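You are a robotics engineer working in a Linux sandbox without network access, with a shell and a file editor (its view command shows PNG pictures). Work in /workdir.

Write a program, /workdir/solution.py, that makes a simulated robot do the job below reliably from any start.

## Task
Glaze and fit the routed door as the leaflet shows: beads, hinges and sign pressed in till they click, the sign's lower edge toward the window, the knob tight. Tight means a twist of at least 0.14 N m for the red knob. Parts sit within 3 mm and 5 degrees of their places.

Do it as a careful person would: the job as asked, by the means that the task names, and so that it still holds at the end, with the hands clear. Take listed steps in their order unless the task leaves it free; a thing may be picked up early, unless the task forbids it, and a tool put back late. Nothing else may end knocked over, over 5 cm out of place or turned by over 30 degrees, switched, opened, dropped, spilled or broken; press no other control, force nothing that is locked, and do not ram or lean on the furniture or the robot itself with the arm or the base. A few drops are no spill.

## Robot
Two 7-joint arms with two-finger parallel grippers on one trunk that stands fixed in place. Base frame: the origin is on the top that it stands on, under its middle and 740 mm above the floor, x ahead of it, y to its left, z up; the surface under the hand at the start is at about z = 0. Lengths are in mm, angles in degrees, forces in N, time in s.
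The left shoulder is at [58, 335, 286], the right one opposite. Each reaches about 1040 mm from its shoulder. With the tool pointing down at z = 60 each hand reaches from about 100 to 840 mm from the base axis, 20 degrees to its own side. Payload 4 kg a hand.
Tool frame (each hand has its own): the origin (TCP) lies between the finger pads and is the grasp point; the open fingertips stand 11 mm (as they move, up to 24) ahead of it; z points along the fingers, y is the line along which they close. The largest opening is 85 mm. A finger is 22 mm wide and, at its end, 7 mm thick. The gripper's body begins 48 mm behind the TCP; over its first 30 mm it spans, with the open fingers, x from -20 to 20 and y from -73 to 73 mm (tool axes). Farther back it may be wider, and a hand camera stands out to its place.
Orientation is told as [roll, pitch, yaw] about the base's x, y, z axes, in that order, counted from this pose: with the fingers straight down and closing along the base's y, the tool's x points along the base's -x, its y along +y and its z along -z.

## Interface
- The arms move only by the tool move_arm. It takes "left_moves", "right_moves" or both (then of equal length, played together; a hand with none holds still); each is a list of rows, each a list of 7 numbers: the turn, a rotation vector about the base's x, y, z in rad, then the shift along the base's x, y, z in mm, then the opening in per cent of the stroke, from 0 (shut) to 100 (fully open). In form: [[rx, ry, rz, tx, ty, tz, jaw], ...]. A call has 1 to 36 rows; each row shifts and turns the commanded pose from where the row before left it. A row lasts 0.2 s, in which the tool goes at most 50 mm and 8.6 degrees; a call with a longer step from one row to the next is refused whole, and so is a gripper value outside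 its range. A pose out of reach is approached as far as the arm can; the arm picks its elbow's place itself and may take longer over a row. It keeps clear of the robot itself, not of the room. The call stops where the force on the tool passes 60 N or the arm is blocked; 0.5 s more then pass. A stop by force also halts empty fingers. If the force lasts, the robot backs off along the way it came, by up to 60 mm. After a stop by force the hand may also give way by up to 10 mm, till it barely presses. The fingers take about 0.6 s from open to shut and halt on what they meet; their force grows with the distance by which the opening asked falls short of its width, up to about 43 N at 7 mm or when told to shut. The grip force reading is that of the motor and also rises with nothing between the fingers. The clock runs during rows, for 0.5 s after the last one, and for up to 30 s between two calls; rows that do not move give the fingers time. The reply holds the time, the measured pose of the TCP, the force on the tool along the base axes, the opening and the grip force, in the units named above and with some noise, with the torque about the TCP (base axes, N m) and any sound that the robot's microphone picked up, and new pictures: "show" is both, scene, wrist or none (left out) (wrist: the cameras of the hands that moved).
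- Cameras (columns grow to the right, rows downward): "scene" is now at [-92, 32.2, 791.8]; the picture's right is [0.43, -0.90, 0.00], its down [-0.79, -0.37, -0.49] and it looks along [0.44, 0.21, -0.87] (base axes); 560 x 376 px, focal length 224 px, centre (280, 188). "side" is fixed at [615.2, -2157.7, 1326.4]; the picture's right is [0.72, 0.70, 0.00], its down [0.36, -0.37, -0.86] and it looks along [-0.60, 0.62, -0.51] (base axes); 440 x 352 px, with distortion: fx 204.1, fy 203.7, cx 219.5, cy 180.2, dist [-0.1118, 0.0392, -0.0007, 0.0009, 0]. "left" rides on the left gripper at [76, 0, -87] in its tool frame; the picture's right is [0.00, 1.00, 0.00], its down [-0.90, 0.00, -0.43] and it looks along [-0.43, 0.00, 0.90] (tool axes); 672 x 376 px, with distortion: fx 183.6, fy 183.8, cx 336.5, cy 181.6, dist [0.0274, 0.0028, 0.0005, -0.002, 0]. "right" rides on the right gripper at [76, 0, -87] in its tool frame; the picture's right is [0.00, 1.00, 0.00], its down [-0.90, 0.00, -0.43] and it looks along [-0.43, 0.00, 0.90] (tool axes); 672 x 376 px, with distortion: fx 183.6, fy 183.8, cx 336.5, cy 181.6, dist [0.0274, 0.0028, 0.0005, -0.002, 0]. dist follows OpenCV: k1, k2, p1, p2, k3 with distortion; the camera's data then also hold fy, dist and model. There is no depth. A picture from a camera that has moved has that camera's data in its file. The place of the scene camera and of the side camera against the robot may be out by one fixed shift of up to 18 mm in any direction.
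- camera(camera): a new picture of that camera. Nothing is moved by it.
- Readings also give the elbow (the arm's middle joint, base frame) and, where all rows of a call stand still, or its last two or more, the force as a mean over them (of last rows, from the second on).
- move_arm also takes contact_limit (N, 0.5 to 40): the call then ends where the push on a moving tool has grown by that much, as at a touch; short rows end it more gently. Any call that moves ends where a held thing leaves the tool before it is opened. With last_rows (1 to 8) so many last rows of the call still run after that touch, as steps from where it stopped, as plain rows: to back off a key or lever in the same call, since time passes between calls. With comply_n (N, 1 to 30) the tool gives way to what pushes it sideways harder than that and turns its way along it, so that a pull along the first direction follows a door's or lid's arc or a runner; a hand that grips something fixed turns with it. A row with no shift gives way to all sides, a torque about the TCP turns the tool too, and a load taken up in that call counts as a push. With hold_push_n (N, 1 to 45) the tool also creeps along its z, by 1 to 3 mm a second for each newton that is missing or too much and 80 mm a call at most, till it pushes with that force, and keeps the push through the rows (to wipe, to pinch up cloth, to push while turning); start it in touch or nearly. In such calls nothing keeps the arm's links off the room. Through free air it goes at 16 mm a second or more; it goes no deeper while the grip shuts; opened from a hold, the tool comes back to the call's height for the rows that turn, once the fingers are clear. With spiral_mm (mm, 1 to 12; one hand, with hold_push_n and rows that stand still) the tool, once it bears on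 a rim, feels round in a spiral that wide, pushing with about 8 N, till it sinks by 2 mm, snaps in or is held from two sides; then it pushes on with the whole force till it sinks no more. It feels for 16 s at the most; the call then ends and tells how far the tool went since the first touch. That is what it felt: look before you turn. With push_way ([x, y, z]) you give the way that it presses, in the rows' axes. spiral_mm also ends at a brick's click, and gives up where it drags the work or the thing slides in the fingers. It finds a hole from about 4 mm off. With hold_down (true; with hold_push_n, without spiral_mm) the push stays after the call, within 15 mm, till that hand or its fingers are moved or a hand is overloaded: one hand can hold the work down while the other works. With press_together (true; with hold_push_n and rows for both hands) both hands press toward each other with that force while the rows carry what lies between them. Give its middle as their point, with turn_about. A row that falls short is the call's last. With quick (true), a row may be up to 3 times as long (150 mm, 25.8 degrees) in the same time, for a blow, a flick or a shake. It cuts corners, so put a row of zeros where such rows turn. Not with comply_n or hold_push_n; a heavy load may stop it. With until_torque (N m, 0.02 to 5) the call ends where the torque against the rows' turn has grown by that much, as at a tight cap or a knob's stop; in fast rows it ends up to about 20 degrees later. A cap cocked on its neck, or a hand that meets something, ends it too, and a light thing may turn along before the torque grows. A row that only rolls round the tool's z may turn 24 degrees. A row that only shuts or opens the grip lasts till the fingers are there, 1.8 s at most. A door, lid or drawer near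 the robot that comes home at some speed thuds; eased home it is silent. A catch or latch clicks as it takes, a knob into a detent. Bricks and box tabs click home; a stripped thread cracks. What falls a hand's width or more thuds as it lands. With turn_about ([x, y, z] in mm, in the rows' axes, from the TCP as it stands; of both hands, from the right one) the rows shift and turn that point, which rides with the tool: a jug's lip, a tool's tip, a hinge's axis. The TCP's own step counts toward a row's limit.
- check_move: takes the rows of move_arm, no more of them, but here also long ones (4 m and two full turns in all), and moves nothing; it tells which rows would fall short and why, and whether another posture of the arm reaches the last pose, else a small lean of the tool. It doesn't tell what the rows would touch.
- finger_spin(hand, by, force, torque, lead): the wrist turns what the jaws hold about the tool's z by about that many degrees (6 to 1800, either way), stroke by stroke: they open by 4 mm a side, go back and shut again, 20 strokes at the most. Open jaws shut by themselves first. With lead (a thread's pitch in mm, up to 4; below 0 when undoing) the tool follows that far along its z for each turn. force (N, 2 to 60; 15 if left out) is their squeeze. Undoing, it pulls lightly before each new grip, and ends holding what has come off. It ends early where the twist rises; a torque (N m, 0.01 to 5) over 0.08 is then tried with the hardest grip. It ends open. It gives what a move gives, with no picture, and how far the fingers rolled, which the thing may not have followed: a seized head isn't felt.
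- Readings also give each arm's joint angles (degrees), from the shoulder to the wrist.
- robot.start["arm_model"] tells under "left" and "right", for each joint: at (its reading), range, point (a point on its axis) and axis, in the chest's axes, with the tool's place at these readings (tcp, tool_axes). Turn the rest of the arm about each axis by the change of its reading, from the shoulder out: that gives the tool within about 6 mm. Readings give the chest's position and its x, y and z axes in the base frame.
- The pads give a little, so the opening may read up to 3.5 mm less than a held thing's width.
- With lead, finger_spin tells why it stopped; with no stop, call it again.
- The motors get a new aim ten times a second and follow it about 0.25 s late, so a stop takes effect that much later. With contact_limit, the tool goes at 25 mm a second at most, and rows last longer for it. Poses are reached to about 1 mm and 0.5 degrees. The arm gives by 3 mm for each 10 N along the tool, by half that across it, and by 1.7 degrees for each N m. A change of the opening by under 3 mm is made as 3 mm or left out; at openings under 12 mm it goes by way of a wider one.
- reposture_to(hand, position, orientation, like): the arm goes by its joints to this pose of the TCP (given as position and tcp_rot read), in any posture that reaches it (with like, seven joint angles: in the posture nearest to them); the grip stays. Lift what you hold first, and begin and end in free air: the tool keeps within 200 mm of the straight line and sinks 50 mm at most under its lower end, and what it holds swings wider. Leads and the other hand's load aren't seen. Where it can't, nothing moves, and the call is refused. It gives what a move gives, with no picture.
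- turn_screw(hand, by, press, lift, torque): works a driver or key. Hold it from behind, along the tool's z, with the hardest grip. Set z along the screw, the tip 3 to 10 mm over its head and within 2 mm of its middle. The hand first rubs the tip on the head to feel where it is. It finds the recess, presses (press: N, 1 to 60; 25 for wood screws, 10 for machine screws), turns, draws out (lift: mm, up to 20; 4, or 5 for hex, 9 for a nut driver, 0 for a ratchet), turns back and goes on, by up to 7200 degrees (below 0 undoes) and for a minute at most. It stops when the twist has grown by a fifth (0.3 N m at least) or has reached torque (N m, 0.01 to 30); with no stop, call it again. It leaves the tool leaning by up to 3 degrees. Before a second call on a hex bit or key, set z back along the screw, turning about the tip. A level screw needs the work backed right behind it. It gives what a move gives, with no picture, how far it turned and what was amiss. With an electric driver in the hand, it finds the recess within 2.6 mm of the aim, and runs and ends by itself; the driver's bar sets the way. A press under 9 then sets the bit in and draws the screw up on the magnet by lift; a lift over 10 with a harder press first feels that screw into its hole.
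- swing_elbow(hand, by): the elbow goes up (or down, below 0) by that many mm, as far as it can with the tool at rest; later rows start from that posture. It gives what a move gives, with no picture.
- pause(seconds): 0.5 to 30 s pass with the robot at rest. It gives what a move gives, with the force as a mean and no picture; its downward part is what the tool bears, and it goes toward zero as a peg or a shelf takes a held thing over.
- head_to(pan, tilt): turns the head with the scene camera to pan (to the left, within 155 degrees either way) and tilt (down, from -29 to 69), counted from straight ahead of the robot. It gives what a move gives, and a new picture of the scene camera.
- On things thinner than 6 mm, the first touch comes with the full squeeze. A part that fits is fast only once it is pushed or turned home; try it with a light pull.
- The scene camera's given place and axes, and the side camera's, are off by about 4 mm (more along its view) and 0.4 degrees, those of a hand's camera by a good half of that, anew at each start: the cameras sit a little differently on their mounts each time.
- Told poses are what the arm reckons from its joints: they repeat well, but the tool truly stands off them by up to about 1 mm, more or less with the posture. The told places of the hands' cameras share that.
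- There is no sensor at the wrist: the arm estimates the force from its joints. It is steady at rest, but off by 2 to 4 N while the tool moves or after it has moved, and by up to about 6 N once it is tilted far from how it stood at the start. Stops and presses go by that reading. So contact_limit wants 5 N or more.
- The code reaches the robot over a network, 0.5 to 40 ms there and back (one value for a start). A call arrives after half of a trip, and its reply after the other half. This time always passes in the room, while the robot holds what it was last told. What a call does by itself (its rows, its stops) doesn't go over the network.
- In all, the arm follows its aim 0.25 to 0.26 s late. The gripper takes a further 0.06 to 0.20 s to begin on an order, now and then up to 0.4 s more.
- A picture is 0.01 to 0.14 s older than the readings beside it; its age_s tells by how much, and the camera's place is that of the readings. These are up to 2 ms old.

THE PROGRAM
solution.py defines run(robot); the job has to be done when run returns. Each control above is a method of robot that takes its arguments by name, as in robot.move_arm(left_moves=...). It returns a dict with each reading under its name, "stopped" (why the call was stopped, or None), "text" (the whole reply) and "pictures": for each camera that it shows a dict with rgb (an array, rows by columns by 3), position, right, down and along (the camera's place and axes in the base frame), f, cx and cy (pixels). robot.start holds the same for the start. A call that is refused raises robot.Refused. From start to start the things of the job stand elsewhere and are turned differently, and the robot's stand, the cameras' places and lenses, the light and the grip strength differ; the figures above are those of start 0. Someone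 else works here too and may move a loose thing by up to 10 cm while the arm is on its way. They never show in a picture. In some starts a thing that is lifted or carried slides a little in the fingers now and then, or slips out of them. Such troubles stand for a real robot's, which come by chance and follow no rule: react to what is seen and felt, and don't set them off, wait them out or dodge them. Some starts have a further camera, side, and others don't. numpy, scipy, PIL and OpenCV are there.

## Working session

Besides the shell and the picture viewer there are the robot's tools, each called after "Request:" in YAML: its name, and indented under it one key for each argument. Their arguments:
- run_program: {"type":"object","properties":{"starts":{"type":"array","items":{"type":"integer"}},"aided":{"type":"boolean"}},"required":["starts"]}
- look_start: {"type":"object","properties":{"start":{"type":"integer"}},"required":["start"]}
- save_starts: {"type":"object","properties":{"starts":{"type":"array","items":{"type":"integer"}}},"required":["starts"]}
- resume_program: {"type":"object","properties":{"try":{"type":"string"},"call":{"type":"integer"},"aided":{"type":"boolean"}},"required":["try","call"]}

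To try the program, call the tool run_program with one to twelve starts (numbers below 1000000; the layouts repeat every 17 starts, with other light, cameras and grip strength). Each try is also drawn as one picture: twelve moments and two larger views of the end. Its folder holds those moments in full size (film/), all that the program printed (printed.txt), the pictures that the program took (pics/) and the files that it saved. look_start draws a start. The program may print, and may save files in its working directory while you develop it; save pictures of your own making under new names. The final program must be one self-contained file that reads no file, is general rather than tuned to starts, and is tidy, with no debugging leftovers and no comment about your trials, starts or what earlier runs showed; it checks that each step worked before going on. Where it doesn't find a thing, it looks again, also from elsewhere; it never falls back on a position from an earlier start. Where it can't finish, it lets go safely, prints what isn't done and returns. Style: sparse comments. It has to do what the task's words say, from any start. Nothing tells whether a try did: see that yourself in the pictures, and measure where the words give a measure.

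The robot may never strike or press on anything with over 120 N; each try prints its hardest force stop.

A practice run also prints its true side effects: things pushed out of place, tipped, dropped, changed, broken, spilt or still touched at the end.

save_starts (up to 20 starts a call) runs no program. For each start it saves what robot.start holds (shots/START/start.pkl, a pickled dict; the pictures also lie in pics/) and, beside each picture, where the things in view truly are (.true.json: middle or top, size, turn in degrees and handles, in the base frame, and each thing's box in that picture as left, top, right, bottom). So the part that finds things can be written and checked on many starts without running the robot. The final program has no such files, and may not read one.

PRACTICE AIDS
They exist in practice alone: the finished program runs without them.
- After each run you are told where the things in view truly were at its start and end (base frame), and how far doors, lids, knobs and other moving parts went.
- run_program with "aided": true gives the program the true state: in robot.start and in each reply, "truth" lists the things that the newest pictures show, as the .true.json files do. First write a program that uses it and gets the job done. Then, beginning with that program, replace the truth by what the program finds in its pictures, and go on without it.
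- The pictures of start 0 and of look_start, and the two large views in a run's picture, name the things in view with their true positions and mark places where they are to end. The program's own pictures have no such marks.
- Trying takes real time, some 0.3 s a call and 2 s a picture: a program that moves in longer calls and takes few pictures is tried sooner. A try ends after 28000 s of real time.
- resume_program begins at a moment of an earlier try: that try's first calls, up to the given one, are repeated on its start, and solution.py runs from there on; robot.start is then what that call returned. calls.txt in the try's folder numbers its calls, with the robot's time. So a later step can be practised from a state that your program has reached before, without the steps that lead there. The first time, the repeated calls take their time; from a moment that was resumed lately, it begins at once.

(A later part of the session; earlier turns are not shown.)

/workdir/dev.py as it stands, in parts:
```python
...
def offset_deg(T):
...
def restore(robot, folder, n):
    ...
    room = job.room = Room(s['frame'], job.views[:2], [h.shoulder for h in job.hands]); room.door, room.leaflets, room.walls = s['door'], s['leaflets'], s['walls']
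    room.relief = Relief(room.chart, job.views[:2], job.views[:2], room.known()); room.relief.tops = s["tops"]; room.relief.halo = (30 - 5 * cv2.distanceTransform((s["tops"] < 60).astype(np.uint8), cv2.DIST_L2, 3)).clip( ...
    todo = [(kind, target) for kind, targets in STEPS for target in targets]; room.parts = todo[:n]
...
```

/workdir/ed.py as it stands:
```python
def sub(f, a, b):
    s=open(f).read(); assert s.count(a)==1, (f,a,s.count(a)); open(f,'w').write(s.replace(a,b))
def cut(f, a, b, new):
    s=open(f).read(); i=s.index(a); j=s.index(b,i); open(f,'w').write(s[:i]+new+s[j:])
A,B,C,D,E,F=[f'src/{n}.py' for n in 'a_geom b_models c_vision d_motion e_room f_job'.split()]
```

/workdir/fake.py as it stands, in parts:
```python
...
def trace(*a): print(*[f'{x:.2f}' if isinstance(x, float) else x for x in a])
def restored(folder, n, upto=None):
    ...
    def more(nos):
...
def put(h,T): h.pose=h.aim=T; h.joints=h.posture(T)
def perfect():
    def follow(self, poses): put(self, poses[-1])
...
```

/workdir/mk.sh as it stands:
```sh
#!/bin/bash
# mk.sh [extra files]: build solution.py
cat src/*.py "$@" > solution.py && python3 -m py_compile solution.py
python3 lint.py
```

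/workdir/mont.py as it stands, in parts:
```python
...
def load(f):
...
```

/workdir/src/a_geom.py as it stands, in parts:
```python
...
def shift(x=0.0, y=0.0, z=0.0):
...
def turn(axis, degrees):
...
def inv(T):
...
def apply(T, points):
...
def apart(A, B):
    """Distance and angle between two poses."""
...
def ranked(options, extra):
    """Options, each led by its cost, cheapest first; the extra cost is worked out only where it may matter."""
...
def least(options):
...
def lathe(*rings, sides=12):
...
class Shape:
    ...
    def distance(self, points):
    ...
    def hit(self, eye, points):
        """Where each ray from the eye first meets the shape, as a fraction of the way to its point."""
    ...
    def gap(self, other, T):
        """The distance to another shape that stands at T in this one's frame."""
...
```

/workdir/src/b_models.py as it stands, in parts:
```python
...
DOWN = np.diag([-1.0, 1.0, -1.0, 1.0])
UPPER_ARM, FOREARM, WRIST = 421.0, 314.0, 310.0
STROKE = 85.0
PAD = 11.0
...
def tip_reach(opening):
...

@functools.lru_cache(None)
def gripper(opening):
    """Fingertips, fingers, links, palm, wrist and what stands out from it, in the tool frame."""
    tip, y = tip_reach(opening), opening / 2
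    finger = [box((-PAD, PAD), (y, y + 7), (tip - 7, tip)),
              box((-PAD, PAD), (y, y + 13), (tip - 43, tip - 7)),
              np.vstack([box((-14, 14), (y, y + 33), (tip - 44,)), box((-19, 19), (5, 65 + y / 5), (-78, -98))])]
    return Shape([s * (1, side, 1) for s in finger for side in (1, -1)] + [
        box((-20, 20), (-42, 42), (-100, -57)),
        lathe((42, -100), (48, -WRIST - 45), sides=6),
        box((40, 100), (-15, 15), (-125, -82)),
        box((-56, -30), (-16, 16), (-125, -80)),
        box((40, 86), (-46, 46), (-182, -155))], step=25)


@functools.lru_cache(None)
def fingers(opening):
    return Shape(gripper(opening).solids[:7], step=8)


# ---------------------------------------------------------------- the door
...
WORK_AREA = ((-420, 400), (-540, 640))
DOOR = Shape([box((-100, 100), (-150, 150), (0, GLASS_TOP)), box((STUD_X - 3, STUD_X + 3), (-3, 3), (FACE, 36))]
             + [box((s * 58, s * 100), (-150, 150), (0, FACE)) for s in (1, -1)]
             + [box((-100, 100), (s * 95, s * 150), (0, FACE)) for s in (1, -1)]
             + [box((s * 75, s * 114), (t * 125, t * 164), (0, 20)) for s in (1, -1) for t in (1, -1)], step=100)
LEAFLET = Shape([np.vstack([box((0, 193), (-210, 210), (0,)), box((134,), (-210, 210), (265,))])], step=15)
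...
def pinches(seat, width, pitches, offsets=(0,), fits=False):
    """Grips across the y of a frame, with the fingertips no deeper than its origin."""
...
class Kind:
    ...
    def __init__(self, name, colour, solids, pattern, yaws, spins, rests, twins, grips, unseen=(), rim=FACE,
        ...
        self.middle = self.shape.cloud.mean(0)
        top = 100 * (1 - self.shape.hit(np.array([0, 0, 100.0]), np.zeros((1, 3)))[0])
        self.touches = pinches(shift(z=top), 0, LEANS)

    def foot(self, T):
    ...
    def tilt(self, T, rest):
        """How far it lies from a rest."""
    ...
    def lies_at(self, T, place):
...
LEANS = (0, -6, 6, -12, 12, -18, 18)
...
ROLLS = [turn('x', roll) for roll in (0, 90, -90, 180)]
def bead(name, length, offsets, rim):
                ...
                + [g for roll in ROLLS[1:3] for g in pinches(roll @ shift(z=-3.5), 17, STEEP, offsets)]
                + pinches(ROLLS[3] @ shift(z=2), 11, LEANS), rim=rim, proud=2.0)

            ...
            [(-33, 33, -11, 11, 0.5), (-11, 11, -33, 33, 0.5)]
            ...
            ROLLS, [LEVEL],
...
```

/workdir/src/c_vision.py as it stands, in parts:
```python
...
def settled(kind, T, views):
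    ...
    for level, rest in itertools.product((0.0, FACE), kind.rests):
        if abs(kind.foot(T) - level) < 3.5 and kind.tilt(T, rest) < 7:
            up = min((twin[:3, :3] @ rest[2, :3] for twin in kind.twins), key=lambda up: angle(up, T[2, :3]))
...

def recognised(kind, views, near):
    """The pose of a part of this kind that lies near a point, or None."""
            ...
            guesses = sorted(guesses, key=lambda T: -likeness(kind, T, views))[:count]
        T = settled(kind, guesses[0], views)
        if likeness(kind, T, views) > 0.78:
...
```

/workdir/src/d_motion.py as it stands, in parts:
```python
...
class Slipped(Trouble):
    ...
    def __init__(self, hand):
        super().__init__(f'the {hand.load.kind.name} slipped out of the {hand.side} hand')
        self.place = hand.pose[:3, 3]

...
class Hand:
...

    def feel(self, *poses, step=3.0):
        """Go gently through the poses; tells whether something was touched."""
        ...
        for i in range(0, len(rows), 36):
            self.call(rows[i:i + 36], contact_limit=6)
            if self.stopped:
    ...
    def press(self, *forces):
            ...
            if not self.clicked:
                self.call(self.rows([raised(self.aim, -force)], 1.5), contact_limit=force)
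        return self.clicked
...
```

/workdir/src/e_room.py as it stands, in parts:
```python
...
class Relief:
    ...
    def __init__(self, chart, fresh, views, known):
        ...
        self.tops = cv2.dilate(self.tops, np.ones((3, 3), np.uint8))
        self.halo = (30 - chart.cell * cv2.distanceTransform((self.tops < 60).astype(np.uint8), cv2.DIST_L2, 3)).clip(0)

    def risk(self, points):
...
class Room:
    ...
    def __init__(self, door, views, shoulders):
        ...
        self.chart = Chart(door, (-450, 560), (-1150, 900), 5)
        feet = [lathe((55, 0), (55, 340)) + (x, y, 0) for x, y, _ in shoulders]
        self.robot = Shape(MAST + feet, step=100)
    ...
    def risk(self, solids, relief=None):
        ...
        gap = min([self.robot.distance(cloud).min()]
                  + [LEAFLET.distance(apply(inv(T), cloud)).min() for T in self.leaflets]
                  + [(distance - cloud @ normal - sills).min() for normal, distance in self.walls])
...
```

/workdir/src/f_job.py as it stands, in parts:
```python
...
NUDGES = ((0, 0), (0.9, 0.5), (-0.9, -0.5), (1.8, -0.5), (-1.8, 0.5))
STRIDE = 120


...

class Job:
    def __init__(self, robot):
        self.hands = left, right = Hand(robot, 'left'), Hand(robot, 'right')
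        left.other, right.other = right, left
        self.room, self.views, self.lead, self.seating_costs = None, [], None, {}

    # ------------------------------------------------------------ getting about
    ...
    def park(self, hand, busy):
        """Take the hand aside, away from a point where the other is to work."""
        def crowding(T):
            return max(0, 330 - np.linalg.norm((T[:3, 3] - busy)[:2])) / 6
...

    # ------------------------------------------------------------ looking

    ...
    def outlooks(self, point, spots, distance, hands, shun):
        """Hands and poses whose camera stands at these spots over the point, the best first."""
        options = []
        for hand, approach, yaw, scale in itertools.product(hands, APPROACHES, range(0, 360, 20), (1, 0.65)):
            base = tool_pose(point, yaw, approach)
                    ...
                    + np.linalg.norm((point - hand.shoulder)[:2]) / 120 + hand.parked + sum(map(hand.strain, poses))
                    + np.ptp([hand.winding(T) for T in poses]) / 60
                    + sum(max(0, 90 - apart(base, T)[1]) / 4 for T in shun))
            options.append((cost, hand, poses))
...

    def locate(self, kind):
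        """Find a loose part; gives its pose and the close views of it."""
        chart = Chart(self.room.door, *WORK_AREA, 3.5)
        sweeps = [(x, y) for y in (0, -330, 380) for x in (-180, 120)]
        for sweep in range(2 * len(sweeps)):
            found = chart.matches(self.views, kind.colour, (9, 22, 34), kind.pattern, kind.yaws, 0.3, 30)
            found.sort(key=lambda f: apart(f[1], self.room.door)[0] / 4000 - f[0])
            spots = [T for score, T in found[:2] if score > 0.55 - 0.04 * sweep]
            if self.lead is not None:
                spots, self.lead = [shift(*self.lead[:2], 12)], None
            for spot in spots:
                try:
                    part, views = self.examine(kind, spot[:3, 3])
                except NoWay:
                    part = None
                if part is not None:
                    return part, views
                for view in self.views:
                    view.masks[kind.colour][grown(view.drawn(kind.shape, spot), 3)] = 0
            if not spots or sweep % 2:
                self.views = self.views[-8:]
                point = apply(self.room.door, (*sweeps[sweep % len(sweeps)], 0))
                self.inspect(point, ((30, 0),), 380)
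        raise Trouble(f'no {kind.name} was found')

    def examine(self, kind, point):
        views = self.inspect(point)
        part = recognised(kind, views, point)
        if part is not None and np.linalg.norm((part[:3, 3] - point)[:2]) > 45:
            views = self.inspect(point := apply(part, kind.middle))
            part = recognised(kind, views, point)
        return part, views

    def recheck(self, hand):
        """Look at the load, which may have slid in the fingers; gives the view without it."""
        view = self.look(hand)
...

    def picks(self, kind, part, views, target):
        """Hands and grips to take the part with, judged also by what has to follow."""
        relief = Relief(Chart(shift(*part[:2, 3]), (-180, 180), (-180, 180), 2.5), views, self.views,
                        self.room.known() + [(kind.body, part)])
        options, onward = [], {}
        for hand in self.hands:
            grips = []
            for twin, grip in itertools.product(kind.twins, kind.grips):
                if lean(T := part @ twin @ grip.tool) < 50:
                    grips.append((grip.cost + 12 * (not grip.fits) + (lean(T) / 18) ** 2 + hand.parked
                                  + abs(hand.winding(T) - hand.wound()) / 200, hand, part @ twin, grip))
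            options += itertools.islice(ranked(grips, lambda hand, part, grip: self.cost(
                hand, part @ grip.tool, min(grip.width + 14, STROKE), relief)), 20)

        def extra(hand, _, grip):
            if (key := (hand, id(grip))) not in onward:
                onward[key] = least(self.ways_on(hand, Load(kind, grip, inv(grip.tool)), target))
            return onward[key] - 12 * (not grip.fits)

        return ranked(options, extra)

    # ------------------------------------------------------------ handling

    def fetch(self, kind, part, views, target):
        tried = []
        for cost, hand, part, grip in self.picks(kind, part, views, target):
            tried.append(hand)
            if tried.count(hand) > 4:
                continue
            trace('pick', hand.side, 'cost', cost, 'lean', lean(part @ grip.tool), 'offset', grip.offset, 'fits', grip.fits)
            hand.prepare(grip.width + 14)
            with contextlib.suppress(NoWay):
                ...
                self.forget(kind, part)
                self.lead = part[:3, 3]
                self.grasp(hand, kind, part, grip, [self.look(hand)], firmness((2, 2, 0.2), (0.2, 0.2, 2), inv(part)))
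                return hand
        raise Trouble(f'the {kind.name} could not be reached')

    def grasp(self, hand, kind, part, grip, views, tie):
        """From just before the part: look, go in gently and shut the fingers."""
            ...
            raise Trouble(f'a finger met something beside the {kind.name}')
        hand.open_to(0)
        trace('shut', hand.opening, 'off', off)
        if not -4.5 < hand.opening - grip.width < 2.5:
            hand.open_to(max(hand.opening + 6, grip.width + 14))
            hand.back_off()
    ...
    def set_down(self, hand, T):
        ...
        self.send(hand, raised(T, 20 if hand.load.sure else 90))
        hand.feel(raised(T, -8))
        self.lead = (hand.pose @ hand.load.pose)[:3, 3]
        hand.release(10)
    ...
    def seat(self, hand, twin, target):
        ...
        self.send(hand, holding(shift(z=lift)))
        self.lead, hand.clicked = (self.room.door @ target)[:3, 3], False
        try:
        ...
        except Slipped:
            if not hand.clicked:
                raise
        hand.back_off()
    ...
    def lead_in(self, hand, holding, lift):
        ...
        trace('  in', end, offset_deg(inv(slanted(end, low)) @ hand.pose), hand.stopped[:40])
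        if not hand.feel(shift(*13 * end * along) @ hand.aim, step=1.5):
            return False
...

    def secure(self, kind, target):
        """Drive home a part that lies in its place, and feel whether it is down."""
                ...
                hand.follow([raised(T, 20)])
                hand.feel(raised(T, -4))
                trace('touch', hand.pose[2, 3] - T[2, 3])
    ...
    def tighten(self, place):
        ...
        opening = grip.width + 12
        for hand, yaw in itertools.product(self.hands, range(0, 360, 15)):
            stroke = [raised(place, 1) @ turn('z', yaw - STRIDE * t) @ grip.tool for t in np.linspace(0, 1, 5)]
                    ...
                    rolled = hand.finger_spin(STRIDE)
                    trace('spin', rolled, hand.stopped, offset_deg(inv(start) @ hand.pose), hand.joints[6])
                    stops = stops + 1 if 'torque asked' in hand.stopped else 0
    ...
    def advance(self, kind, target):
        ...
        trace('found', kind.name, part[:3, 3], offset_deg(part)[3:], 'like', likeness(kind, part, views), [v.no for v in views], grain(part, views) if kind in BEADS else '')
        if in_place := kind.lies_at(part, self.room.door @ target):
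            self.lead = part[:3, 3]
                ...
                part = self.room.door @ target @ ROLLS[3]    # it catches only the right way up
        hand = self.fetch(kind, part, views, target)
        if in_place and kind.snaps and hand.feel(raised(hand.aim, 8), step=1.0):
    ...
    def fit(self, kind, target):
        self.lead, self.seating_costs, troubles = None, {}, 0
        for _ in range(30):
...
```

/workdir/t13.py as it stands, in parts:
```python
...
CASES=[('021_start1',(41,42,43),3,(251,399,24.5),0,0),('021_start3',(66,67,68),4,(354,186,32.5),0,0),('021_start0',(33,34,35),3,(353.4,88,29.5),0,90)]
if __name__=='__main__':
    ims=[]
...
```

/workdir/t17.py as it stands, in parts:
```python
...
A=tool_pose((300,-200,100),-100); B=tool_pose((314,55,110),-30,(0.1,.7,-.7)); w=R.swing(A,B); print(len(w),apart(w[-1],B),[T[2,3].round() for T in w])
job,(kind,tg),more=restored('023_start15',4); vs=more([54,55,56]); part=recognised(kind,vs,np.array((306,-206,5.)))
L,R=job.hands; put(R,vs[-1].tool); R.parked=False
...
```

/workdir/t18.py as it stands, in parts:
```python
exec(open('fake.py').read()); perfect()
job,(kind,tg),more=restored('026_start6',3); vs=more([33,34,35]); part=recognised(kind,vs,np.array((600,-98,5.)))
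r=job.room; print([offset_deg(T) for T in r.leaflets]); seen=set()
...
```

```bash
cd /workdir; cat > e1.py <<'EOF'
from ed import *
# 1
sub(E,"""        self.halo = (30 - chart.cell * cv2.distanceTransform((self.tops < 60).astype(np.uint8), cv2.DIST_L2, 3)).clip(0)
""","""        cells = cv2.distanceTransform((self.tops < 60).astype(np.uint8), cv2.DIST_L2, 3)
        self.halo = 30 - chart.cell * cells.clip(0, 30 / chart.cell)
""")
sub('dev.py','''(30 - 5 * cv2.distanceTransform((s["tops"] < 60).astype(np.uint8), cv2.DIST_L2, 3)).clip(0)''','''30 - 5 * cv2.distanceTransform((s["tops"] < 60).astype(np.uint8), cv2.DIST_L2, 3).clip(0, 6)''')
sub('fake.py','''(30 - 5 * cv2.distanceTransform((s["tops"] < 60).astype(np.uint8), cv2.DIST_L2, 3)).clip(0)''','''30 - 5 * cv2.distanceTransform((s["tops"] < 60).astype(np.uint8), cv2.DIST_L2, 3).clip(0, 6)''')
# 3, 4
sub(C,"abs(kind.foot(T) - level) < 3.5 and kind.tilt(T, rest) < 7:","abs(kind.foot(T) - level) < 4 and kind.tilt(T, rest) < (20 if kind in BEADS else 7):")
sub(E,"lathe((55, 0), (55, 340))","lathe((46, 0), (46, 340))")
sub(E,"[LEAFLET.distance(apply(inv(T), cloud)).min() for T in self.leaflets]","[LEAFLET.distance(apply(inv(T), cloud)).min() + 6 for T in self.leaflets]")
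# 9
cut(C,"def recognised(","        T = settled(kind, guesses[0], views)",'''def recognised(kind, views, near, expected=()):
    """The pose of a part of this kind that lies near a point, or None."""
    chart = Chart(shift(*near[:2]), (-170, 170), (-170, 170), 2.5)
    spots = chart.matches(views, kind.colour, (6, 14, 22, 32, 42), kind.pattern, kind.yaws, 0.45, 22)
    spots = [T for _, T in sorted(spots, key=lambda s: np.linalg.norm(s[1][:2, 3] - near[:2]) / 300 - s[0])[:3]]
    for first in spots:
        guesses = [spot @ turn('z', yaw) @ rest @ shift(*-kind.middle)
                   for spot in spots if np.linalg.norm((spot - first)[:2, 3]) < 40
                   for rest in kind.rests for yaw in kind.spins] + list(expected)
        for count, reaches in ((8, (7, 4)), (1, (4, 3, 2, 1.5))):
            guesses = [refitted(kind, T, views, firmness(8, 10), reaches) for T in guesses]
            guesses = sorted(guesses, key=lambda T: -likeness(kind, T, views))[:count]
''')
EOF
python3 e1.py; cat > t20.py <<'EOF'
exec(open('fake.py').read()); perfect()
job,(kind,tg),more=restored('026_start1',7); vs=more([63,64,65]); 
near=np.array((250,180,30.)); t=time.time(); part=recognised(kind,vs,near); print(offset_deg(part),likeness(kind,part,vs), time.time()-t)
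for dx in (0,5,10,15):
    q=refitted(kind,part@shift(dx)@turn('z',180),vs,firmness(8,10),(7,4,3,2,1.5)); print(offset_deg(inv(part)@q),likeness(kind,q,vs))
EOF
python3 t20.py; python3 tr.py 026 1 7 | grep -v swivel | head -40
```

```text
[250.33 169.6   34.16 -19.53  19.4   88.83] 0.8825330549756437 2.105569362640381
[  9.9    0.02  -0.99  14.17   0.12 179.1 ] 0.7055895320722515
[  9.9   -0.12  -1.12  15.66   1.56 178.75] 0.7062607204116638
[  9.89  -0.    -1.03  14.72   0.56 178.99] 0.7073936625749357
[ 18.06  -0.43  -1.42  -7.95  -0.89 179.64] 0.7976224172091707
410 STEP 7 hinge
419 found hinge [384.23 586.49 10.16] [31.23 9.87 -142.05] like 0.88 [59, 60, 61]
419 pick left cost 40.97 lean 11.20 offset 0 fits False
422 pregrasp 62 [-0.09 0.38 0.12 0.02 -0.11 0.] like 0.90 0.90
425 shut 48.10 off [-0.44 0.4 -0.42]
425 set down
443 found hinge [250.38 194.2 31.57] [22.79 21.57 -86.53] like 0.87 [63, 64, 65]
443 pick left cost 2.93 lean 28.40 offset 0 fits True
450 pregrasp 66 [-6.45 -0.25 3.43 -0.78 -0.03 -1.44] like 0.54 0.73
453 shut 48.40 off [0.83 0.36 -0.91]
455 TROUBLE the grip on the hinge failed
467 found hinge [250.33 169.49 34.16] [-19.55 19.39 88.9] like 0.90 [67, 68, 69]
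467 pick right cost 2.66 lean 18.80 offset 0 fits True
475 pregrasp 70 [0.83 0.44 -0.08 0.11 0.13 0.31] like 0.90 0.94
478 shut 40.00 off [-0.1 -0.21 -1.25]
482 in hand 71 [-0. -0. -0.91] like 0.94 0.96
482 door [-0.13 0.79 0.01] 0.05
483 at [1.5 0.15 -9.23 -0.09 0. -0.12] stopped in row 7 (right hand): the force
484 >> heard: snap
484 end [0.63 -1.14 0.44 -0.2 -0. 0.]
486 STEP 8 knob
496 found knob [374.58 -136.32 0.] [0. 0. 9.06] like 0.96 [72, 73, 74]
496 pick right cost 4.59 lean 10.00 offset 0 fits True
500 pregrasp 75 [-0.01 0.08 -0.06 0.01 0.01 -0.03] like 0.96 0.97
503 shut 31.70 off [0.74 0.02 -0.53]
507 in hand 76 [-0. -0. -1.18] like 0.87 0.90
507 door [-0.55 -0.01 -0.18] 0.05
508 at [-0.71 0.61 -6.33 0.06 -0. -0.2] stopped in row 8 (right hand): the force
508 end [0.07 -0.68 6.36 0.09 -0.05 0.18]
510 TROUBLE the knob could not be tightened
515 joints right [240. -642. 300.] [-10. 12. 61. 100. -11. 74. -76.]
567 found knob [169.91 309.11 30.5] [-0.61 0.48 90.21] like 0.78 [82, 83, 84]
567 TROUBLE the knob could not be tightened
584 found knob [168.84 310.06 30.51] [0.9 0.92 -1.13] like 0.82 [85, 86, 87]
584 TROUBLE the knob could not be tightened
600 found knob [168.19 310.25 30.51] [1.22 3.26 -0.53] like 0.83 [88, 89, 90]
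600 TROUBLE the knob could not be tightened
616 found knob [168.84 309.72 30.75] [0.19 1.26 -0.89] like 0.82 [91, 92, 93]
616 TROUBLE the knob could not be tightened
632 found knob [168.53 310.01 30.65] [0.7 2.07 -0.68] like 0.82 [94, 95, 96]
```

```bash
cd /workdir; cat > e1.py <<'EOF'
from ed import *
sub(F,"STRIDE = 120\n","STRIDES = (120, 80, 45)\n")
sub(F,'''class Job:
''','''@functools.lru_cache(None)
def berths(room, hand):
    """Poses at which a hand can wait, each led by its cost."""
    side, options = np.sign(hand.shoulder[1]), []
    for way, twist, z in itertools.product(range(-75, 80, 15), range(60, 301, 30), (190, 300)):
        place = hand.shoulder + spread(turn('z', side * way)[:3, 0] + (0, 0, z + WRIST - hand.shoulder[2]))
        T = tool_pose((*place[:2], z), side * way - twist)
        if (risk := room.risk([(gripper(STROKE), T)])) < np.inf:
            options.append((abs(way - 60) / 8 - z / 100 + risk, T))
    return options


def crowding(hand, T, busy):
    """The cost of a hand's waiting at a pose while the other arm reaches out to a point."""
    arm = np.linspace(hand.other.shoulder, busy, 12)
    return max(0, 330 - np.linalg.norm((arm - T[:3, 3])[:, :2], axis=1).min()) / 6


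class Job:
''')
sub(F,"self.room, self.views, self.lead, self.seating_costs = None, [], None, {}\n","""self.room, self.views, self.seating_costs = None, [], {}
        self.lead = None    # where the part in work was last known to be
        self.misses = 0     # how often it has lain in its place without catching
""")
cut(F,"        def crowding(T):","    # ------------------------------------------------------------ looking",'''        options = [(cost + abs(hand.winding(T) - hand.wound()) / 60 + crowding(hand, T, busy), T)
                   for cost, T in berths(self.room, hand)]
        for _, T in itertools.islice(ranked(options, lambda T: self.room.risk(hand.solids(T))), 6):
            if hand.parked and crowding(hand, T, busy) > crowding(hand, hand.pose, busy) - 5:
                return
            with contextlib.suppress(NoWay):
                self.travel(hand, T)
                hand.parked = True
                return
        raise NoWay(f'the {hand.side} hand found no place to wait')

    def hindrance(self, hand, busy):
        """The cost of a hand's working at a point from which the other can't get well away."""
        return min((crowding(hand.other, T, busy) for _, T in berths(self.room, hand.other)), default=0)

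    def send(self, hand, goal):
        other, busy = hand.other, goal[:3, 3]
        if not other.parked or crowding(other, other.pose, busy) > 12:
            try:
                self.park(other, busy)
            except NoWay:
                self.park(hand, other.pose[:3, 3])
                self.park(other, busy)
        self.travel(hand, goal)

''')
sub(F,'''        options = []
        for hand, approach, yaw, scale in''','''        options, hindrance = [], {hand: self.hindrance(hand, point) for hand in hands}
        for hand, approach, yaw, scale in''')
sub(F,"+ np.ptp([hand.winding(T) for T in poses]) / 60\n","+ np.ptp([hand.winding(T) for T in poses]) / 60 + hindrance[hand]\n")
cut(F,"    def locate(self, kind):","    def recheck(",'''    def locate(self, kind):
        """Find a loose part; gives its pose and the close views of it."""
        lead, self.lead = self.lead, None
        if lead is not None and (found := self.examine(kind, np.r_[lead[:2, 3], 12], [lead])):
            return found
        chart = Chart(self.room.door, *WORK_AREA, 3.5)
        sweeps = [(x, y) for y in (0, -330, 380) for x in (-180, 120)]
        for sweep in range(2 * len(sweeps)):
            spots = chart.matches(self.views, kind.colour, (9, 22, 34), kind.pattern, kind.yaws, 0.3, 30)
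            spots.sort(key=lambda spot: apart(spot[1], self.room.door)[0] / 4000 - spot[0])
            spots = [T for score, T in spots[:2] if score > 0.55 - 0.04 * sweep]
            for spot in spots:
                if found := self.examine(kind, spot[:3, 3]):
                    return found
                for view in self.views:
                    view.masks[kind.colour][grown(view.drawn(kind.shape, spot), 3)] = 0
            if not spots or sweep % 2:
                self.views = self.views[-8:]
                with contextlib.suppress(NoWay):
                    self.inspect(apply(self.room.door, (*sweeps[sweep % len(sweeps)], 0)), ((30, 0),), 380)
        raise Trouble(f'no {kind.name} was found')

    def examine(self, kind, point, expected=()):
        """Look closely at a place; gives the part that lies there and the views of it, or None."""
        try:
            views = self.inspect(point)
            part = recognised(kind, views, point, expected)
            if part is not None and np.linalg.norm((part[:3, 3] - point)[:2]) > 45:
                views = self.inspect(point := apply(part, kind.middle))
                part = recognised(kind, views, point, [part])
        except NoWay:
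            return None
        return None if part is None else (part, views)

''')
cut(F,"        options, onward = [], {}\n","    # ------------------------------------------------------------ handling",'''        options, onward = [], {}

        def entry(hand, part, grip):
            """The cost of going in with the fingers well open or, in a narrow place, only just; and that opening."""
            return min((cost + self.cost(hand, part @ grip.tool, opening, relief), opening)
                       for cost, opening in ((0, grip.width + 14), (5, grip.width + 7)))

        def extra(hand, part, grip, opening):
            if (key := (hand, id(grip))) not in onward:
                onward[key] = least(self.ways_on(hand, Load(kind, grip, inv(grip.tool)), target))
            return onward[key] - 12 * (not grip.fits)

        for hand in self.hands:
            grips, base = [], hand.parked + self.hindrance(hand, part[:3, 3])
            for twin, grip in itertools.product(kind.twins, kind.grips):
                if lean(T := part @ twin @ grip.tool) < 50:
                    grips.append((base + grip.cost + 12 * (not grip.fits) + (lean(T) / 18) ** 2
                                  + abs(hand.winding(T) - hand.wound()) / 200, hand, part @ twin, grip))
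            best = itertools.islice(ranked(grips, lambda *how: entry(*how)[0]), 20)
            options += [(cost, *how, entry(*how)[1]) for cost, *how in best]
        return ranked(options, extra)

''')
sub(F,"for cost, hand, part, grip in self.picks(","for cost, hand, part, grip, opening in self.picks(")
sub(F,"'fits', grip.fits)\n            hand.prepare(grip.width + 14)","'fits', grip.fits, opening)\n            hand.prepare(opening)")
sub(F,"""                self.lead = part[:3, 3]
                self.grasp(""","""                self.lead = part
                self.grasp(""")
sub(F,"""        hand.open_to(0)
        trace('shut'""","""        opening = hand.opening
        hand.open_to(0)
        trace('shut'""")
sub(F,"max(hand.opening + 6, grip.width + 14)","max(hand.opening + 6, opening)")
sub(F,"self.lead = (hand.pose @ hand.load.pose)[:3, 3]","self.lead = hand.pose @ hand.load.pose")
sub(F,"self.lead, hand.clicked = (self.room.door @ target)[:3, 3], False","self.lead, hand.clicked = self.room.door @ target, False")
sub(D,"self.place = hand.pose[:3, 3]","self.place = hand.pose @ hand.load.pose")
sub(D,"def feel(self, *poses, step=3.0):","def feel(self, *poses, step=3.0, force=6):")
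sub(D,"contact_limit=6)","contact_limit=force)")
sub(F,"hand.feel(shift(*13 * end * along) @ hand.aim, step=1.5)","hand.feel(shift(*17 * end * along) @ hand.aim, step=1.5, force=8)")
cut(F,"        if not hand.clicked:\n            hand.follow([raised(hand.aim, 0.7)])","    def secure(",'''        for force in (28, 38):
            if not hand.clicked:
                hand.follow([raised(hand.aim, 1.2)])
                hand.feel(shift(*-7 * inward) @ hand.aim, step=1.0, force=force / 2.5)
                trace('  side', (hand.pose - home)[:3, 3] @ np.c_[along, inward, (0, 0, 1)], hand.stopped[:40])
                hand.press(force)
        return True

''')
sub(F,"hand.feel(raised(T, -4))","hand.feel(raised(T, -8))")
cut(F,"        for hand, yaw in itertools.product(self.hands, range(0, 360, 15)):","                    trace('spin'",'''        for hand, yaw, stride in itertools.product(self.hands, range(0, 360, 15), STRIDES):
            stroke = [raised(place, 1) @ turn('z', yaw - stride * t) @ grip.tool for t in np.linspace(0, 1, 5)]
            if hand.winding(stroke[0]) < hand.winding(stroke[-1]):
                options.append((1200 / stride + 3 * hand.parked + abs(hand.winding(stroke[0]) - hand.wound()) / 100,
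                                hand, stride, stroke))
        strokes = ranked(options, lambda hand, _, stroke: sum(self.cost(hand, T, opening) for T in stroke))
        for _, hand, stride, (start, *_) in itertools.islice(strokes, 6):
            hand.prepare(opening)
            with contextlib.suppress(NoWay):
                self.send(hand, backed(start, 30))
                hand.feel(start)
                stops = 0
                for _ in range(3600 // stride):
                    rolled = hand.finger_spin(stride)
''')
cut(F,"        if in_place := kind.lies_at(","        hand = self.fetch(",'''        if in_place := kind.lies_at(part, place := self.room.door @ target):
            self.lead, self.misses = part, self.misses + 1
            if (done := self.secure(kind, target)) or kind is KNOB:
                return done
            if kind in BEADS:       # it catches only the right way up, and its grain may mislead
                upright = part[2, 2] > 0 and self.misses % 2
                part = place @ shift(y=(inv(place) @ part)[1, 3]) @ ROLLS[0 if upright else 3]
''')
sub(F,"self.lead, self.seating_costs, troubles = None, {}, 0","self.lead, self.seating_costs, self.misses, troubles = None, {}, 0, 0")
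sub(B,"+ pinches(ROLLS[3] @ shift(z=2), 11, LEANS), rim","+ pinches(ROLLS[3] @ shift(z=2), 11, LEANS, (0,) + offsets[:2]), rim")
EOF
python3 e1.py; cat > t21.py <<'EOF'
exec(open('fake.py').read()); perfect()
def show(folder,n,nos,near):
    job,(kind,tg),more=restored(folder,n); vs=more(nos); t=time.time(); part=recognised(kind,vs,np.array(near,float))
    print(folder,kind.name,offset_deg(part),likeness(kind,part,vs),time.time()-t); put(vs[-1].hand,vs[-1].tool); vs[-1].hand.parked=False
    t=time.time()
    for cost,hand,p,grip,op in itertools.islice(job.picks(kind,part,vs,tg),4):
        T=p@grip.tool; print('  ',round(cost,1),hand.side,'lean',round(lean(T)),'yaw',round(yaw_of(T)),'off',grip.offset,grip.fits,op, round(time.time()-t))
    return job,kind,tg,part,vs
if __name__=='__main__':
    show('026_start6',3,[33,34,35],(600,-98,5))
    show('023_start15',4,[54,55,56],(306,-206,5))
EOF
python3 t21.py; python3 tr.py 026 5 | grep -v swivel | head -30; python3 tr.py 026 10 | grep -v swivel | grep -A6 STEP | tail -12
```

```text
026_start6 short bead [599.83 -98.45   5.5   12.25 121.21 121.21] 0.9593951749915053 0.5323352813720703
023_start15 short bead [ 305.93 -205.68    5.5   -22.08 -115.43  115.43] 0.9620611551528879 0.5158145427703857
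   35.8 right lean 0 yaw 158 off 34 False 31 1
   35.8 right lean 0 yaw 158 off -34 False 31 1
   38.2 right lean 0 yaw -22 off 34 False 31 1
   38.2 right lean 0 yaw -22 off -34 False 31 1
30 calibrated right [-1.47 1.36 4.97 0.15 0.09 -0.01] door [350.4 309.16 -0.06 0. -0.01 0.02] leaflets [array([169.74, -27.36, 2.99]), array([184.54, -917.36, -0.01])] walls [387, 625]
50 calibrated left [0.13 -1. -4.14 -0.19 -0.11 -0.03] door [350.13 309.6 -0.06 -0.01 -0. -0.09] leaflets [array([170.07, -27.47, 3.1]), array([186.56, -917.45, 0.1])] walls [387, 624]
50 STEP 0 pane
60 found pane [251.48 552.32 13.12] [-7.02 -7.68 97.99] like 0.95 [11, 12, 13]
60 pick left cost 1.46 lean 3.19 offset 0 fits True
64 pregrasp 14 [-0.45 0.11 0.29 0. 0.02 0.03] like 0.95 0.96
67 shut 65.90 off [-0.52 0.15 -0.1]
71 in hand 15 [-0.01 0.01 -0.53] like 0.79 0.79
71 door [-0.12 0.27 0.] 0.12
72 at [-0.05 0.11 0.93 0.49 0.4 -0.09] stopped in row 11 (left hand): the force
72 end [0.09 -0.01 -0.93 -0.4 -0.5 0.04]
80 touch -0.30
80 secure pane -0.30 False
81 STEP 1 long bead
98 found long bead [177.73 349.6 5.43] [-81.62 -72.54 58.66] like 0.94 [16, 17, 18] 0.58
98 TROUBLE the long bead could not be reached
114 found long bead [177.34 349.57 4.91] [-80.38 -71.52 59.28] like 0.94 [19, 20, 21] 0.79
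114 TROUBLE the long bead could not be reached
131 found long bead [177.65 349.59 5.32] [-81.56 -72.56 58.58] like 0.94 [22, 23, 24] 0.74
131 TROUBLE the long bead could not be reached
148 found long bead [177.6 349.59 5.08] [-80.49 -71.6 59.28] like 0.94 [25, 26, 27] 0.92
148 TROUBLE the long bead could not be reached
165 found long bead [177.66 349.71 5.01] [-79.72 -70.91 59.98] like 0.93 [28, 29, 30] 0.97
165 TROUBLE the long bead could not be reached
182 found long bead [177.52 349.76 5.12] [-80.6 -71.67 59.32] like 0.93 [31, 32, 33] 0.78
182 TROUBLE the long bead could not be reached
199 found long bead [177.4 349.67 4.82] [-80.37 -71.47 59.4] like 0.94 [34, 35, 36] 0.91
199 TROUBLE the long bead could not be reached
216 found long bead [177.52 349.6 4.84] [-80.04 -71.19 59.62] like 0.94 [37, 38, 39] 0.90
216 TROUBLE the long bead could not be reached
64 pregrasp 14 [-0.16 0.23 0.25 -0.01 0.1 -0.03] like 0.97 0.97
67 shut 66.10 off [0.07 -0.11 0.68]
72 in hand 15 [-0.01 0.02 0.24] like 0.96 0.96
72 door [-0.25 -0.24 -0.01] 0.10
--
81 STEP 1 long bead
90 found long bead [286.18 28.63 5.51] [-89.96 -3.33 3.33] like 0.94 [16, 17, 18] 4.34
90 TROUBLE the long bead could not be reached
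99 found long bead [286.2 28.7 5.51] [-89.95 -3.37 3.37] like 0.94 [19, 20, 21] 4.55
99 TROUBLE the long bead could not be reached
108 found long bead [286.13 28.74 5.51] [-89.96 -3.34 3.34] like 0.94 [22, 23, 24] 4.22
108 TROUBLE the long bead could not be reached
```

```bash
cd /workdir; cat > t22.py <<'EOF'
__name__='x'; exec(open('t21.py').read())
show('026_start5',1,[16,17,18],(177,349,5))
show('026_start10',1,[16,17,18],(286,28,5))
job,kind,tg,part,vs=show('026_start6',3,[33,34,35],(600,-98,5))
r=job.room; print([offset_deg(T) for T in r.leaflets], r.walls, offset_deg(r.door))
for twin,grip in itertools.product(kind.twins,kind.grips):
    T=part@twin@grip.tool
    if lean(T)<50 and twin is kind.twins[0]:
        c=apply(T,gripper(24).cloud); d=LEAFLET.distance(apply(inv(r.leaflets[0]),c)); w=r.walls[0][1]-c@r.walls[0][0]-np.where(c[:,2]>280,65,0)
        print(T[:3,3].round(),T[:3,2].round(2),round(yaw_of(T)),'leaf',d.min().round(),c[d.argmin()].round(),'wall',w.min().round(),[round(h.strain(T),1) for h in job.hands], r.squeeze(24,T))
EOF
python3 t22.py; python3 sv.py 3 1 026_6:33,34,35
```

```text
026_start5 long bead [178.09 349.5    5.5  -72.34 -64.29  64.29] 0.9176664529718839 0.8592376708984375
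   18.5 right lean 6 yaw -97 off -56 False 31 1
   18.5 right lean 6 yaw -97 off 56 False 31 1
   18.7 right lean 12 yaw -97 off 56 False 31 1
   18.7 right lean 12 yaw -97 off -56 False 31 1
026_start10 long bead [286.18  28.63   5.51 -89.96  -3.33   3.33] 0.9437041328698339 0.7914092540740967
   21.0 right lean 6 yaw -176 off 36 False 24 5
   21.0 right lean 6 yaw -176 off -36 False 24 5
   21.6 right lean 0 yaw -176 off 36 False 24 5
   21.6 right lean 0 yaw -176 off -36 False 24 5
026_start6 short bead [599.83 -98.45   5.5   12.25 121.21 121.21] 0.9593951749915053 0.5907621383666992
[array([518.93, 166.67,   0.05,   0.  ,   0.  ,  -3.09]), array([ 537.48, -708.36,    0.05,    0.  ,    0.  ,   -3.09])] [(array([ 1., -0., -0.]), np.float64(740.6490798185266)), (array([0., 1., 0.]), np.float64(829.5245265854871))] [350.06 210.64   0.     0.     0.    -0.25]
[ 633. -105.   26.] [-0.  0. -1.] 168 leaf -14.0 [628. -35. 124.] wall -5.0 [np.float64(2.2), np.float64(0.0)] 0
[ 633. -105.   26.] [-0.  0. -1.] -12 leaf -14.0 [628. -35. 124.] wall -5.0 [np.float64(3.5), np.float64(0.8)] 0
[567. -92.  26.] [-0.  0. -1.] 168 leaf -20.0 [589. -28. 104.] wall 62.0 [np.float64(0.0), np.float64(0.0)] 0
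[567. -92.  26.] [-0.  0. -1.] -12 leaf -20.0 [589. -28. 104.] wall 62.0 [np.float64(1.1), np.float64(0.5)] 0
[ 636. -106.   27.] [-0.1   0.02 -0.99] 168 leaf -13.0 [639. -38. 107.] wall -43.0 [inf, np.float64(0.0)] 0
[ 636. -106.   27.] [-0.1   0.02 -0.99] -12 leaf -13.0 [639. -38. 107.] wall -43.0 [inf, np.float64(1.0)] 0
[569. -92.  27.] [-0.1   0.02 -0.99] 168 leaf -18.0 [600. -30. 104.] wall 23.0 [np.float64(0.4), np.float64(0.0)] 0
[569. -92.  27.] [-0.1   0.02 -0.99] -12 leaf -18.0 [600. -30. 104.] wall 23.0 [np.float64(1.7), np.float64(0.8)] 0
[ 631. -105.   27.] [ 0.1  -0.02 -0.99] 168 leaf -16.0 [616. -33. 123.] wall 18.0 [np.float64(0.3), np.float64(0.0)] 0
[ 631. -105.   27.] [ 0.1  -0.02 -0.99] -12 leaf -16.0 [616. -33. 123.] wall 27.0 [np.float64(1.6), np.float64(0.7)] 0
[564. -91.  27.] [ 0.1  -0.02 -0.99] 168 leaf -20.0 [588. -27. 107.] wall 84.0 [np.float64(0.0), np.float64(0.0)] 0
[564. -91.  27.] [ 0.1  -0.02 -0.99] -12 leaf -20.0 [588. -27. 107.] wall 94.0 [np.float64(1.0), np.float64(0.4)] 0
[ 638. -106.   28.] [-0.2   0.04 -0.98] 168 leaf -11.0 [649. -40. 108.] wall -81.0 [inf, np.float64(0.0)] 0
[ 638. -106.   28.] [-0.2   0.04 -0.98] -12 leaf -11.0 [649. -40. 108.] wall -81.0 [inf, np.float64(1.2)] 0
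[571. -93.  28.] [-0.2   0.04 -0.98] 168 leaf -20.0 [592. -28. 106.] wall -14.0 [np.float64(2.2), np.float64(0.0)] 0
[571. -93.  28.] [-0.2   0.04 -0.98] -12 leaf -20.0 [592. -28. 106.] wall -14.0 [np.float64(3.6), np.float64(1.0)] 0
[ 628. -104.   28.] [ 0.2  -0.04 -0.98] 168 leaf -18.0 [604. -30. 120.] wall 30.0 [np.float64(0.0), np.float64(0.0)] 0
[ 628. -104.   28.] [ 0.2  -0.04 -0.98] -12 leaf -18.0 [604. -30. 120.] wall 57.0 [np.float64(1.1), np.float64(0.5)] 0
[562. -91.  28.] [ 0.2  -0.04 -0.98] 168 leaf -16.0 [578. -31.  94.] wall 97.0 [np.float64(0.0), np.float64(0.0)] 0
[562. -91.  28.] [ 0.2  -0.04 -0.98] -12 leaf -16.0 [578. -31.  94.] wall 124.0 [np.float64(0.9), np.float64(0.3)] 0
[ 640. -107.   28.] [-0.3   0.06 -0.95] 168 leaf -9.0 [660. -42. 108.] wall -117.0 [inf, np.float64(1.0)] 0
[ 640. -107.   28.] [-0.3   0.06 -0.95] -12 leaf -9.0 [660. -42. 108.] wall -117.0 [inf, np.float64(2.3)] 0
[574. -93.  28.] [-0.3   0.06 -0.95] 168 leaf -19.0 [593. -28. 108.] wall -51.0 [inf, np.float64(0.0)] 0
[574. -93.  28.] [-0.3   0.06 -0.95] -12 leaf -19.0 [593. -28. 108.] wall -51.0 [inf, np.float64(1.2)] 0
[ 626. -104.   28.] [ 0.3  -0.06 -0.95] 168 leaf -20.0 [592. -28. 116.] wall 43.0 [np.float64(0.0), np.float64(0.0)] 0
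[ 626. -104.   28.] [ 0.3  -0.06 -0.95] -12 leaf -20.0 [592. -28. 116.] wall 84.0 [np.float64(1.0), np.float64(0.4)] 0
[559. -90.  28.] [ 0.3  -0.06 -0.95] 168 leaf -11.0 [569. -29.  94.] wall 110.0 [np.float64(0.0), np.float64(0.0)] 0
[559. -90.  28.] [ 0.3  -0.06 -0.95] -12 leaf -11.0 [569. -29.  94.] wall 150.0 [np.float64(0.8), np.float64(0.2)] 0
[ 644. -107.   29.] [-0.43  0.09 -0.9 ] 168 leaf -3.0 [674. -45. 107.] wall -163.0 [inf, inf] 0
[ 644. -107.   29.] [-0.43  0.09 -0.9 ] -12 leaf -3.0 [674. -45. 107.] wall -163.0 [inf, inf] 0
[577. -94.  29.] [-0.43  0.09 -0.9 ] 168 leaf -17.0 [607. -31. 107.] wall -96.0 [inf, np.float64(0.1)] 0
[577. -94.  29.] [-0.43  0.09 -0.9 ] -12 leaf -17.0 [607. -31. 107.] wall -96.0 [inf, np.float64(1.4)] 0
[ 623. -103.   29.] [ 0.43 -0.09 -0.9 ] 168 leaf -20.0 [582. -26.  99.] wall 62.0 [np.float64(0.0), np.float64(0.0)] 0
[ 623. -103.   29.] [ 0.43 -0.09 -0.9 ] -12 leaf -20.0 [582. -26.  99.] wall 94.0 [np.float64(0.9), np.float64(0.3)] 0
[556. -90.  29.] [ 0.43 -0.09 -0.9 ] 168 leaf -6.0 [565. -40.  66.] wall 129.0 [np.float64(0.0), np.float64(0.0)] 0
[556. -90.  29.] [ 0.43 -0.09 -0.9 ] -12 leaf -6.0 [565. -40.  66.] wall 161.0 [np.float64(0.6), np.float64(0.1)] 0
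[ 647. -108.   28.] [-0.56  0.11 -0.82] 168 leaf 0.0 [681. -52.  90.] wall -209.0 [inf, inf] 0
[ 647. -108.   28.] [-0.56  0.11 -0.82] -12 leaf 0.0 [681. -52.  90.] wall -209.0 [inf, inf] 0
[580. -94.  28.] [-0.56  0.11 -0.82] 168 leaf -15.0 [622. -34. 103.] wall -143.0 [inf, np.float64(2.3)] 0
[580. -94.  28.] [-0.56  0.11 -0.82] -12 leaf -15.0 [622. -34. 103.] wall -143.0 [inf, np.float64(3.5)] 0
[ 620. -102.   28.] [ 0.56 -0.11 -0.82] 168 leaf -22.0 [574. -24.  81.] wall 84.0 [np.float64(0.0), np.float64(0.2)] 0
[ 620. -102.   28.] [ 0.56 -0.11 -0.82] -12 leaf -22.0 [574. -24.  81.] wall 95.0 [np.float64(0.7), np.float64(0.3)] 0
[553. -89.  28.] [ 0.56 -0.11 -0.82] 168 leaf -8.0 [556. -38.  65.] wall 150.0 [np.float64(0.0), np.float64(1.0)] 0
[553. -89.  28.] [ 0.56 -0.11 -0.82] -12 leaf -8.0 [556. -38.  65.] wall 162.0 [np.float64(0.5), np.float64(0.7)] 0
```

View /workdir/v/a.png

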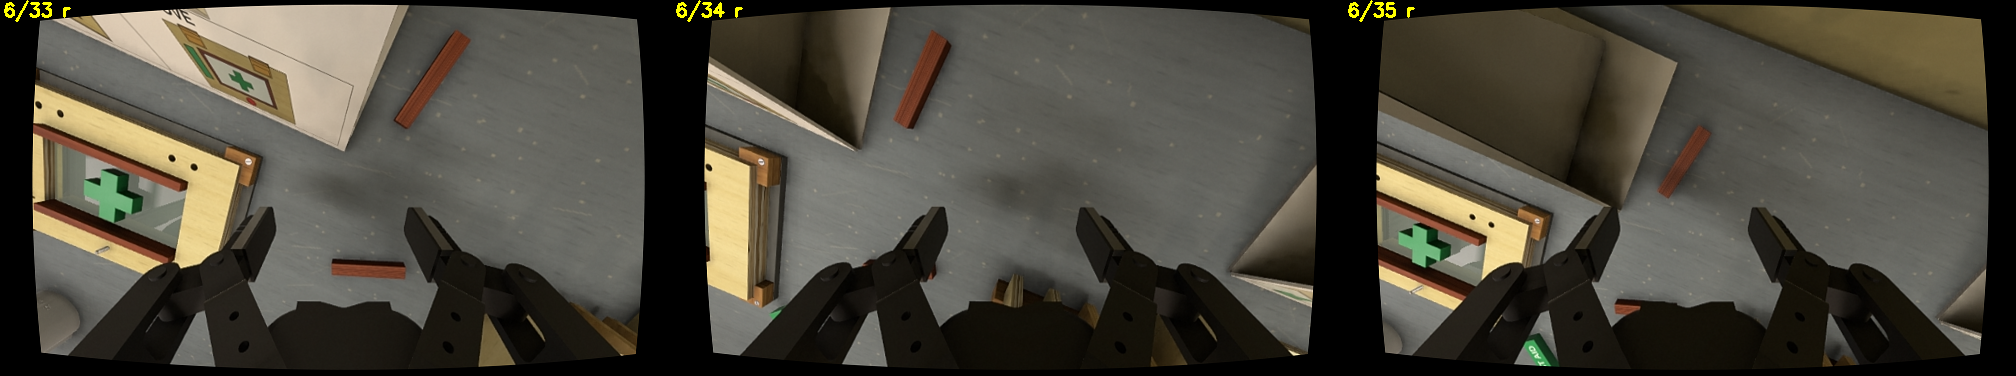

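```bash
cd /workdir; cat > e1.py <<'EOF'
from ed import *
cut(F,"    def picks(self","        options, onward = [], {}\n",'''    def picks(self, kind, part, relief, target):
        """Hands, grips and openings to take the part with, judged also by what has to follow."""
''')
sub(F,'''        tried = []
        for cost, hand, part, grip, opening in self.picks(kind, part, views, target):''','''        relief = Relief(Chart(shift(*part[:2, 3]), (-180, 180), (-180, 180), 2.5), views, self.views,
                        self.room.known() + [(kind.body, part)])
        tried = []
        for cost, hand, part, grip, opening in self.picks(kind, part, relief, target):''')
sub(F,'''        raise Trouble(f'the {kind.name} could not be reached')

''','''        self.drag(kind, part, relief, target)
        raise Trouble(f'the {kind.name} could not be reached')

    def drag(self, kind, part, relief, target):
        """Slide a part that can't be gripped where it lies to a better place, under the fingertips."""
        def prospect(move):
            way = [shift(*move * t) @ part for t in (0.5, 1)]
            if min(kind.body.gap(DOOR, inv(T) @ self.room.door) for T in way) < 2:
                return np.inf
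            return (self.room.risk([(kind.body, T) for T in way], relief)
                    + least(self.picks(kind, way[-1], relief, target)))

        moves = [(far / 10, far * turn('z', way)[:3, 0]) for way in range(0, 360, 45) for far in (35, 70)]
        top = shift(*kind.top(part))
        tips = [(abs(pitch) / 7 + hand.parked, hand,
                 top @ turn('z', yaw) @ turn('y', pitch) @ shift(-PAD * np.sign(pitch), 0, tip_reach(0)) @ DOWN)
                for hand in self.hands for yaw in range(0, 360, 15) for pitch in (0, -12, 12, -24, 24)]
        for _, move in itertools.islice(ranked(moves, prospect), 3):
            options = ranked(tips, lambda hand, T: sum(self.cost(hand, S, 0, relief) for S in (T, shift(*move) @ T)))
            for cost, hand, T in itertools.islice(options, 4):
                trace('drag', hand.side, move, cost, lean(T), yaw_of(T))
                with contextlib.suppress(NoWay):
                    hand.open_to(0)
                    self.send(hand, backed(T, 45))
                    self.forget(kind, part)
                    self.lead = shift(*move) @ part
                    if hand.feel(raised(T, 8), raised(T, -6)) and abs((hand.pose - T)[2, 3]) < 3:
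                        hand.feel(raised(hand.aim, -1.5), force=15)
                        hand.feel(shift(*move) @ hand.aim, force=15)
                    return hand.back_off()

''')
sub(B,'''        top = 100 * (1 - self.shape.hit(np.array([0, 0, 100.0]), np.zeros((1, 3)))[0])
        self.touches = pinches(shift(z=top), 0, LEANS)
''','''        self.touches = pinches(shift(*self.top(np.eye(4), (0, 0, 0))), 0, LEANS)

    def top(self, T, point=None):
        """Where it is met from above, over a point of its own: its middle unless told otherwise."""
        point = self.middle if point is None else np.array(point)
        depth = self.shape.hit(point + 100 * T[2, :3], point[None])[0]
        return apply(T, point) + (0, 0, 100 * (1 - depth))
''')
EOF
python3 e1.py; sed -i 's/job.picks(kind,part,vs,tg)/job.picks(kind,part,Relief(Chart(shift(*part[:2, 3]), (-180, 180), (-180, 180), 2.5), vs, job.views, job.room.known() + [(kind.body, part)]),tg)/' t21.py
cat > t22.py <<'EOF'
__name__='x'; exec(open('t21.py').read())
job,kind,tg,part,vs=show('026_start6',3,[33,34,35],(600,-98,5))
Hand.open_to=Hand.prepare
def feel(self,*p,**k): print('feel',p[-1][:3,3]); put(self,p[-1]); return True
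Hand.feel=feel
t=time.time()
try: job.fetch(kind,part,vs,tg)
except Trouble as e: print(e,time.time()-t)
print([k.top(np.eye(4)) for k in (PANE,HINGE,KNOB,SIGN)], HINGE.touches[0].tool[:3,3])
EOF
python3 t22.py; cat b1.py; python3 tr.py 026 6 | grep STEP
```

```text
026_start6 short bead [599.83 -98.45   5.5   12.25 121.21 121.21] 0.9593951749915053 0.700873851776123
drag right [-24.75 -24.75   0.  ] 3.43 24.00 75.00
   journey left 15 [241. 643. 300.] top 300.0
   journey right 11 [ 595. -116.   79.] top 132.0
feel [599.88 -98.25  31.58]
the short bead could not be reached 31.2017183303833
[array([-0.,  0., 15.]), array([14.82, -0.  ,  3.  ]), array([-0.,  0., 31.]), array([-0. , -0. ,  5.8])] [ 0.   0.  34.6]

_hop = Hand.hop
_n = [0]
def _hop2(self, T):
    try:
        _hop(self, T)
        trace('hop ok', self.side, T[:3,3], lean(T), self.joints, 'like', self.posture(T))
    except NoWay:
        o = Rotation.from_matrix((T @ DOWN)[:3, :3]).as_euler('xyz', degrees=True)
        trace('REF from', self.pose[:3,3], lean(self.pose), self.joints, 'to', T[:3,3], lean(T), o, self.posture(T), 'other', self.other.pose[:3,3], self.other.elbow)
        try: self.robot.reposture_to(hand=self.side, position=T[:3,3].tolist(), orientation=o.tolist(), like=self.posture(T).tolist())
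        except self.robot.Refused as e: trace('   text', str(e))
        r = self.robot.check_move(**{f'{self.side}_moves': self.rows([T], 4000, 360)}); trace('   check', r['text'])
        _n[0] += 1
        if _n[0] >= 3:
            try:
                self.note(self.robot.reposture_to(hand=self.side, position=T[:3,3].tolist(), orientation=o.tolist())); trace('  free ok', self.joints)
            except self.robot.Refused as e: trace('   text free', str(e))
            self.follow(self.sweep(self.pose, T)); trace('rows', self.joints)
            raise SystemExit
        raise
Hand.hop = _hop2
def run(robot):
    job, todo = restore(robot, '023_start15', 1)
    job.fit(*todo[0])
64 STEP 0 pane
101 STEP 1 long bead
130 STEP 2 long bead
182 STEP 3 short bead
```

```bash
cd /workdir; cat > b1.py <<'EOF'

def run(robot):
    job, todo = restore(robot, '026_start6', 3)
    job.fit(*todo[0])
EOF
./mk.sh dev.py b1.py; sed -n 180,184p runs/026_start6/calls.txt | cut -c1-150
```

```text
undefined self top
undefined T top
undefined point top
180 244.6 s move_arm
181 245.9 s move_arm
182 247.0 s move_arm
183 248.6 s check_move
184 251.9 s move_arm
```

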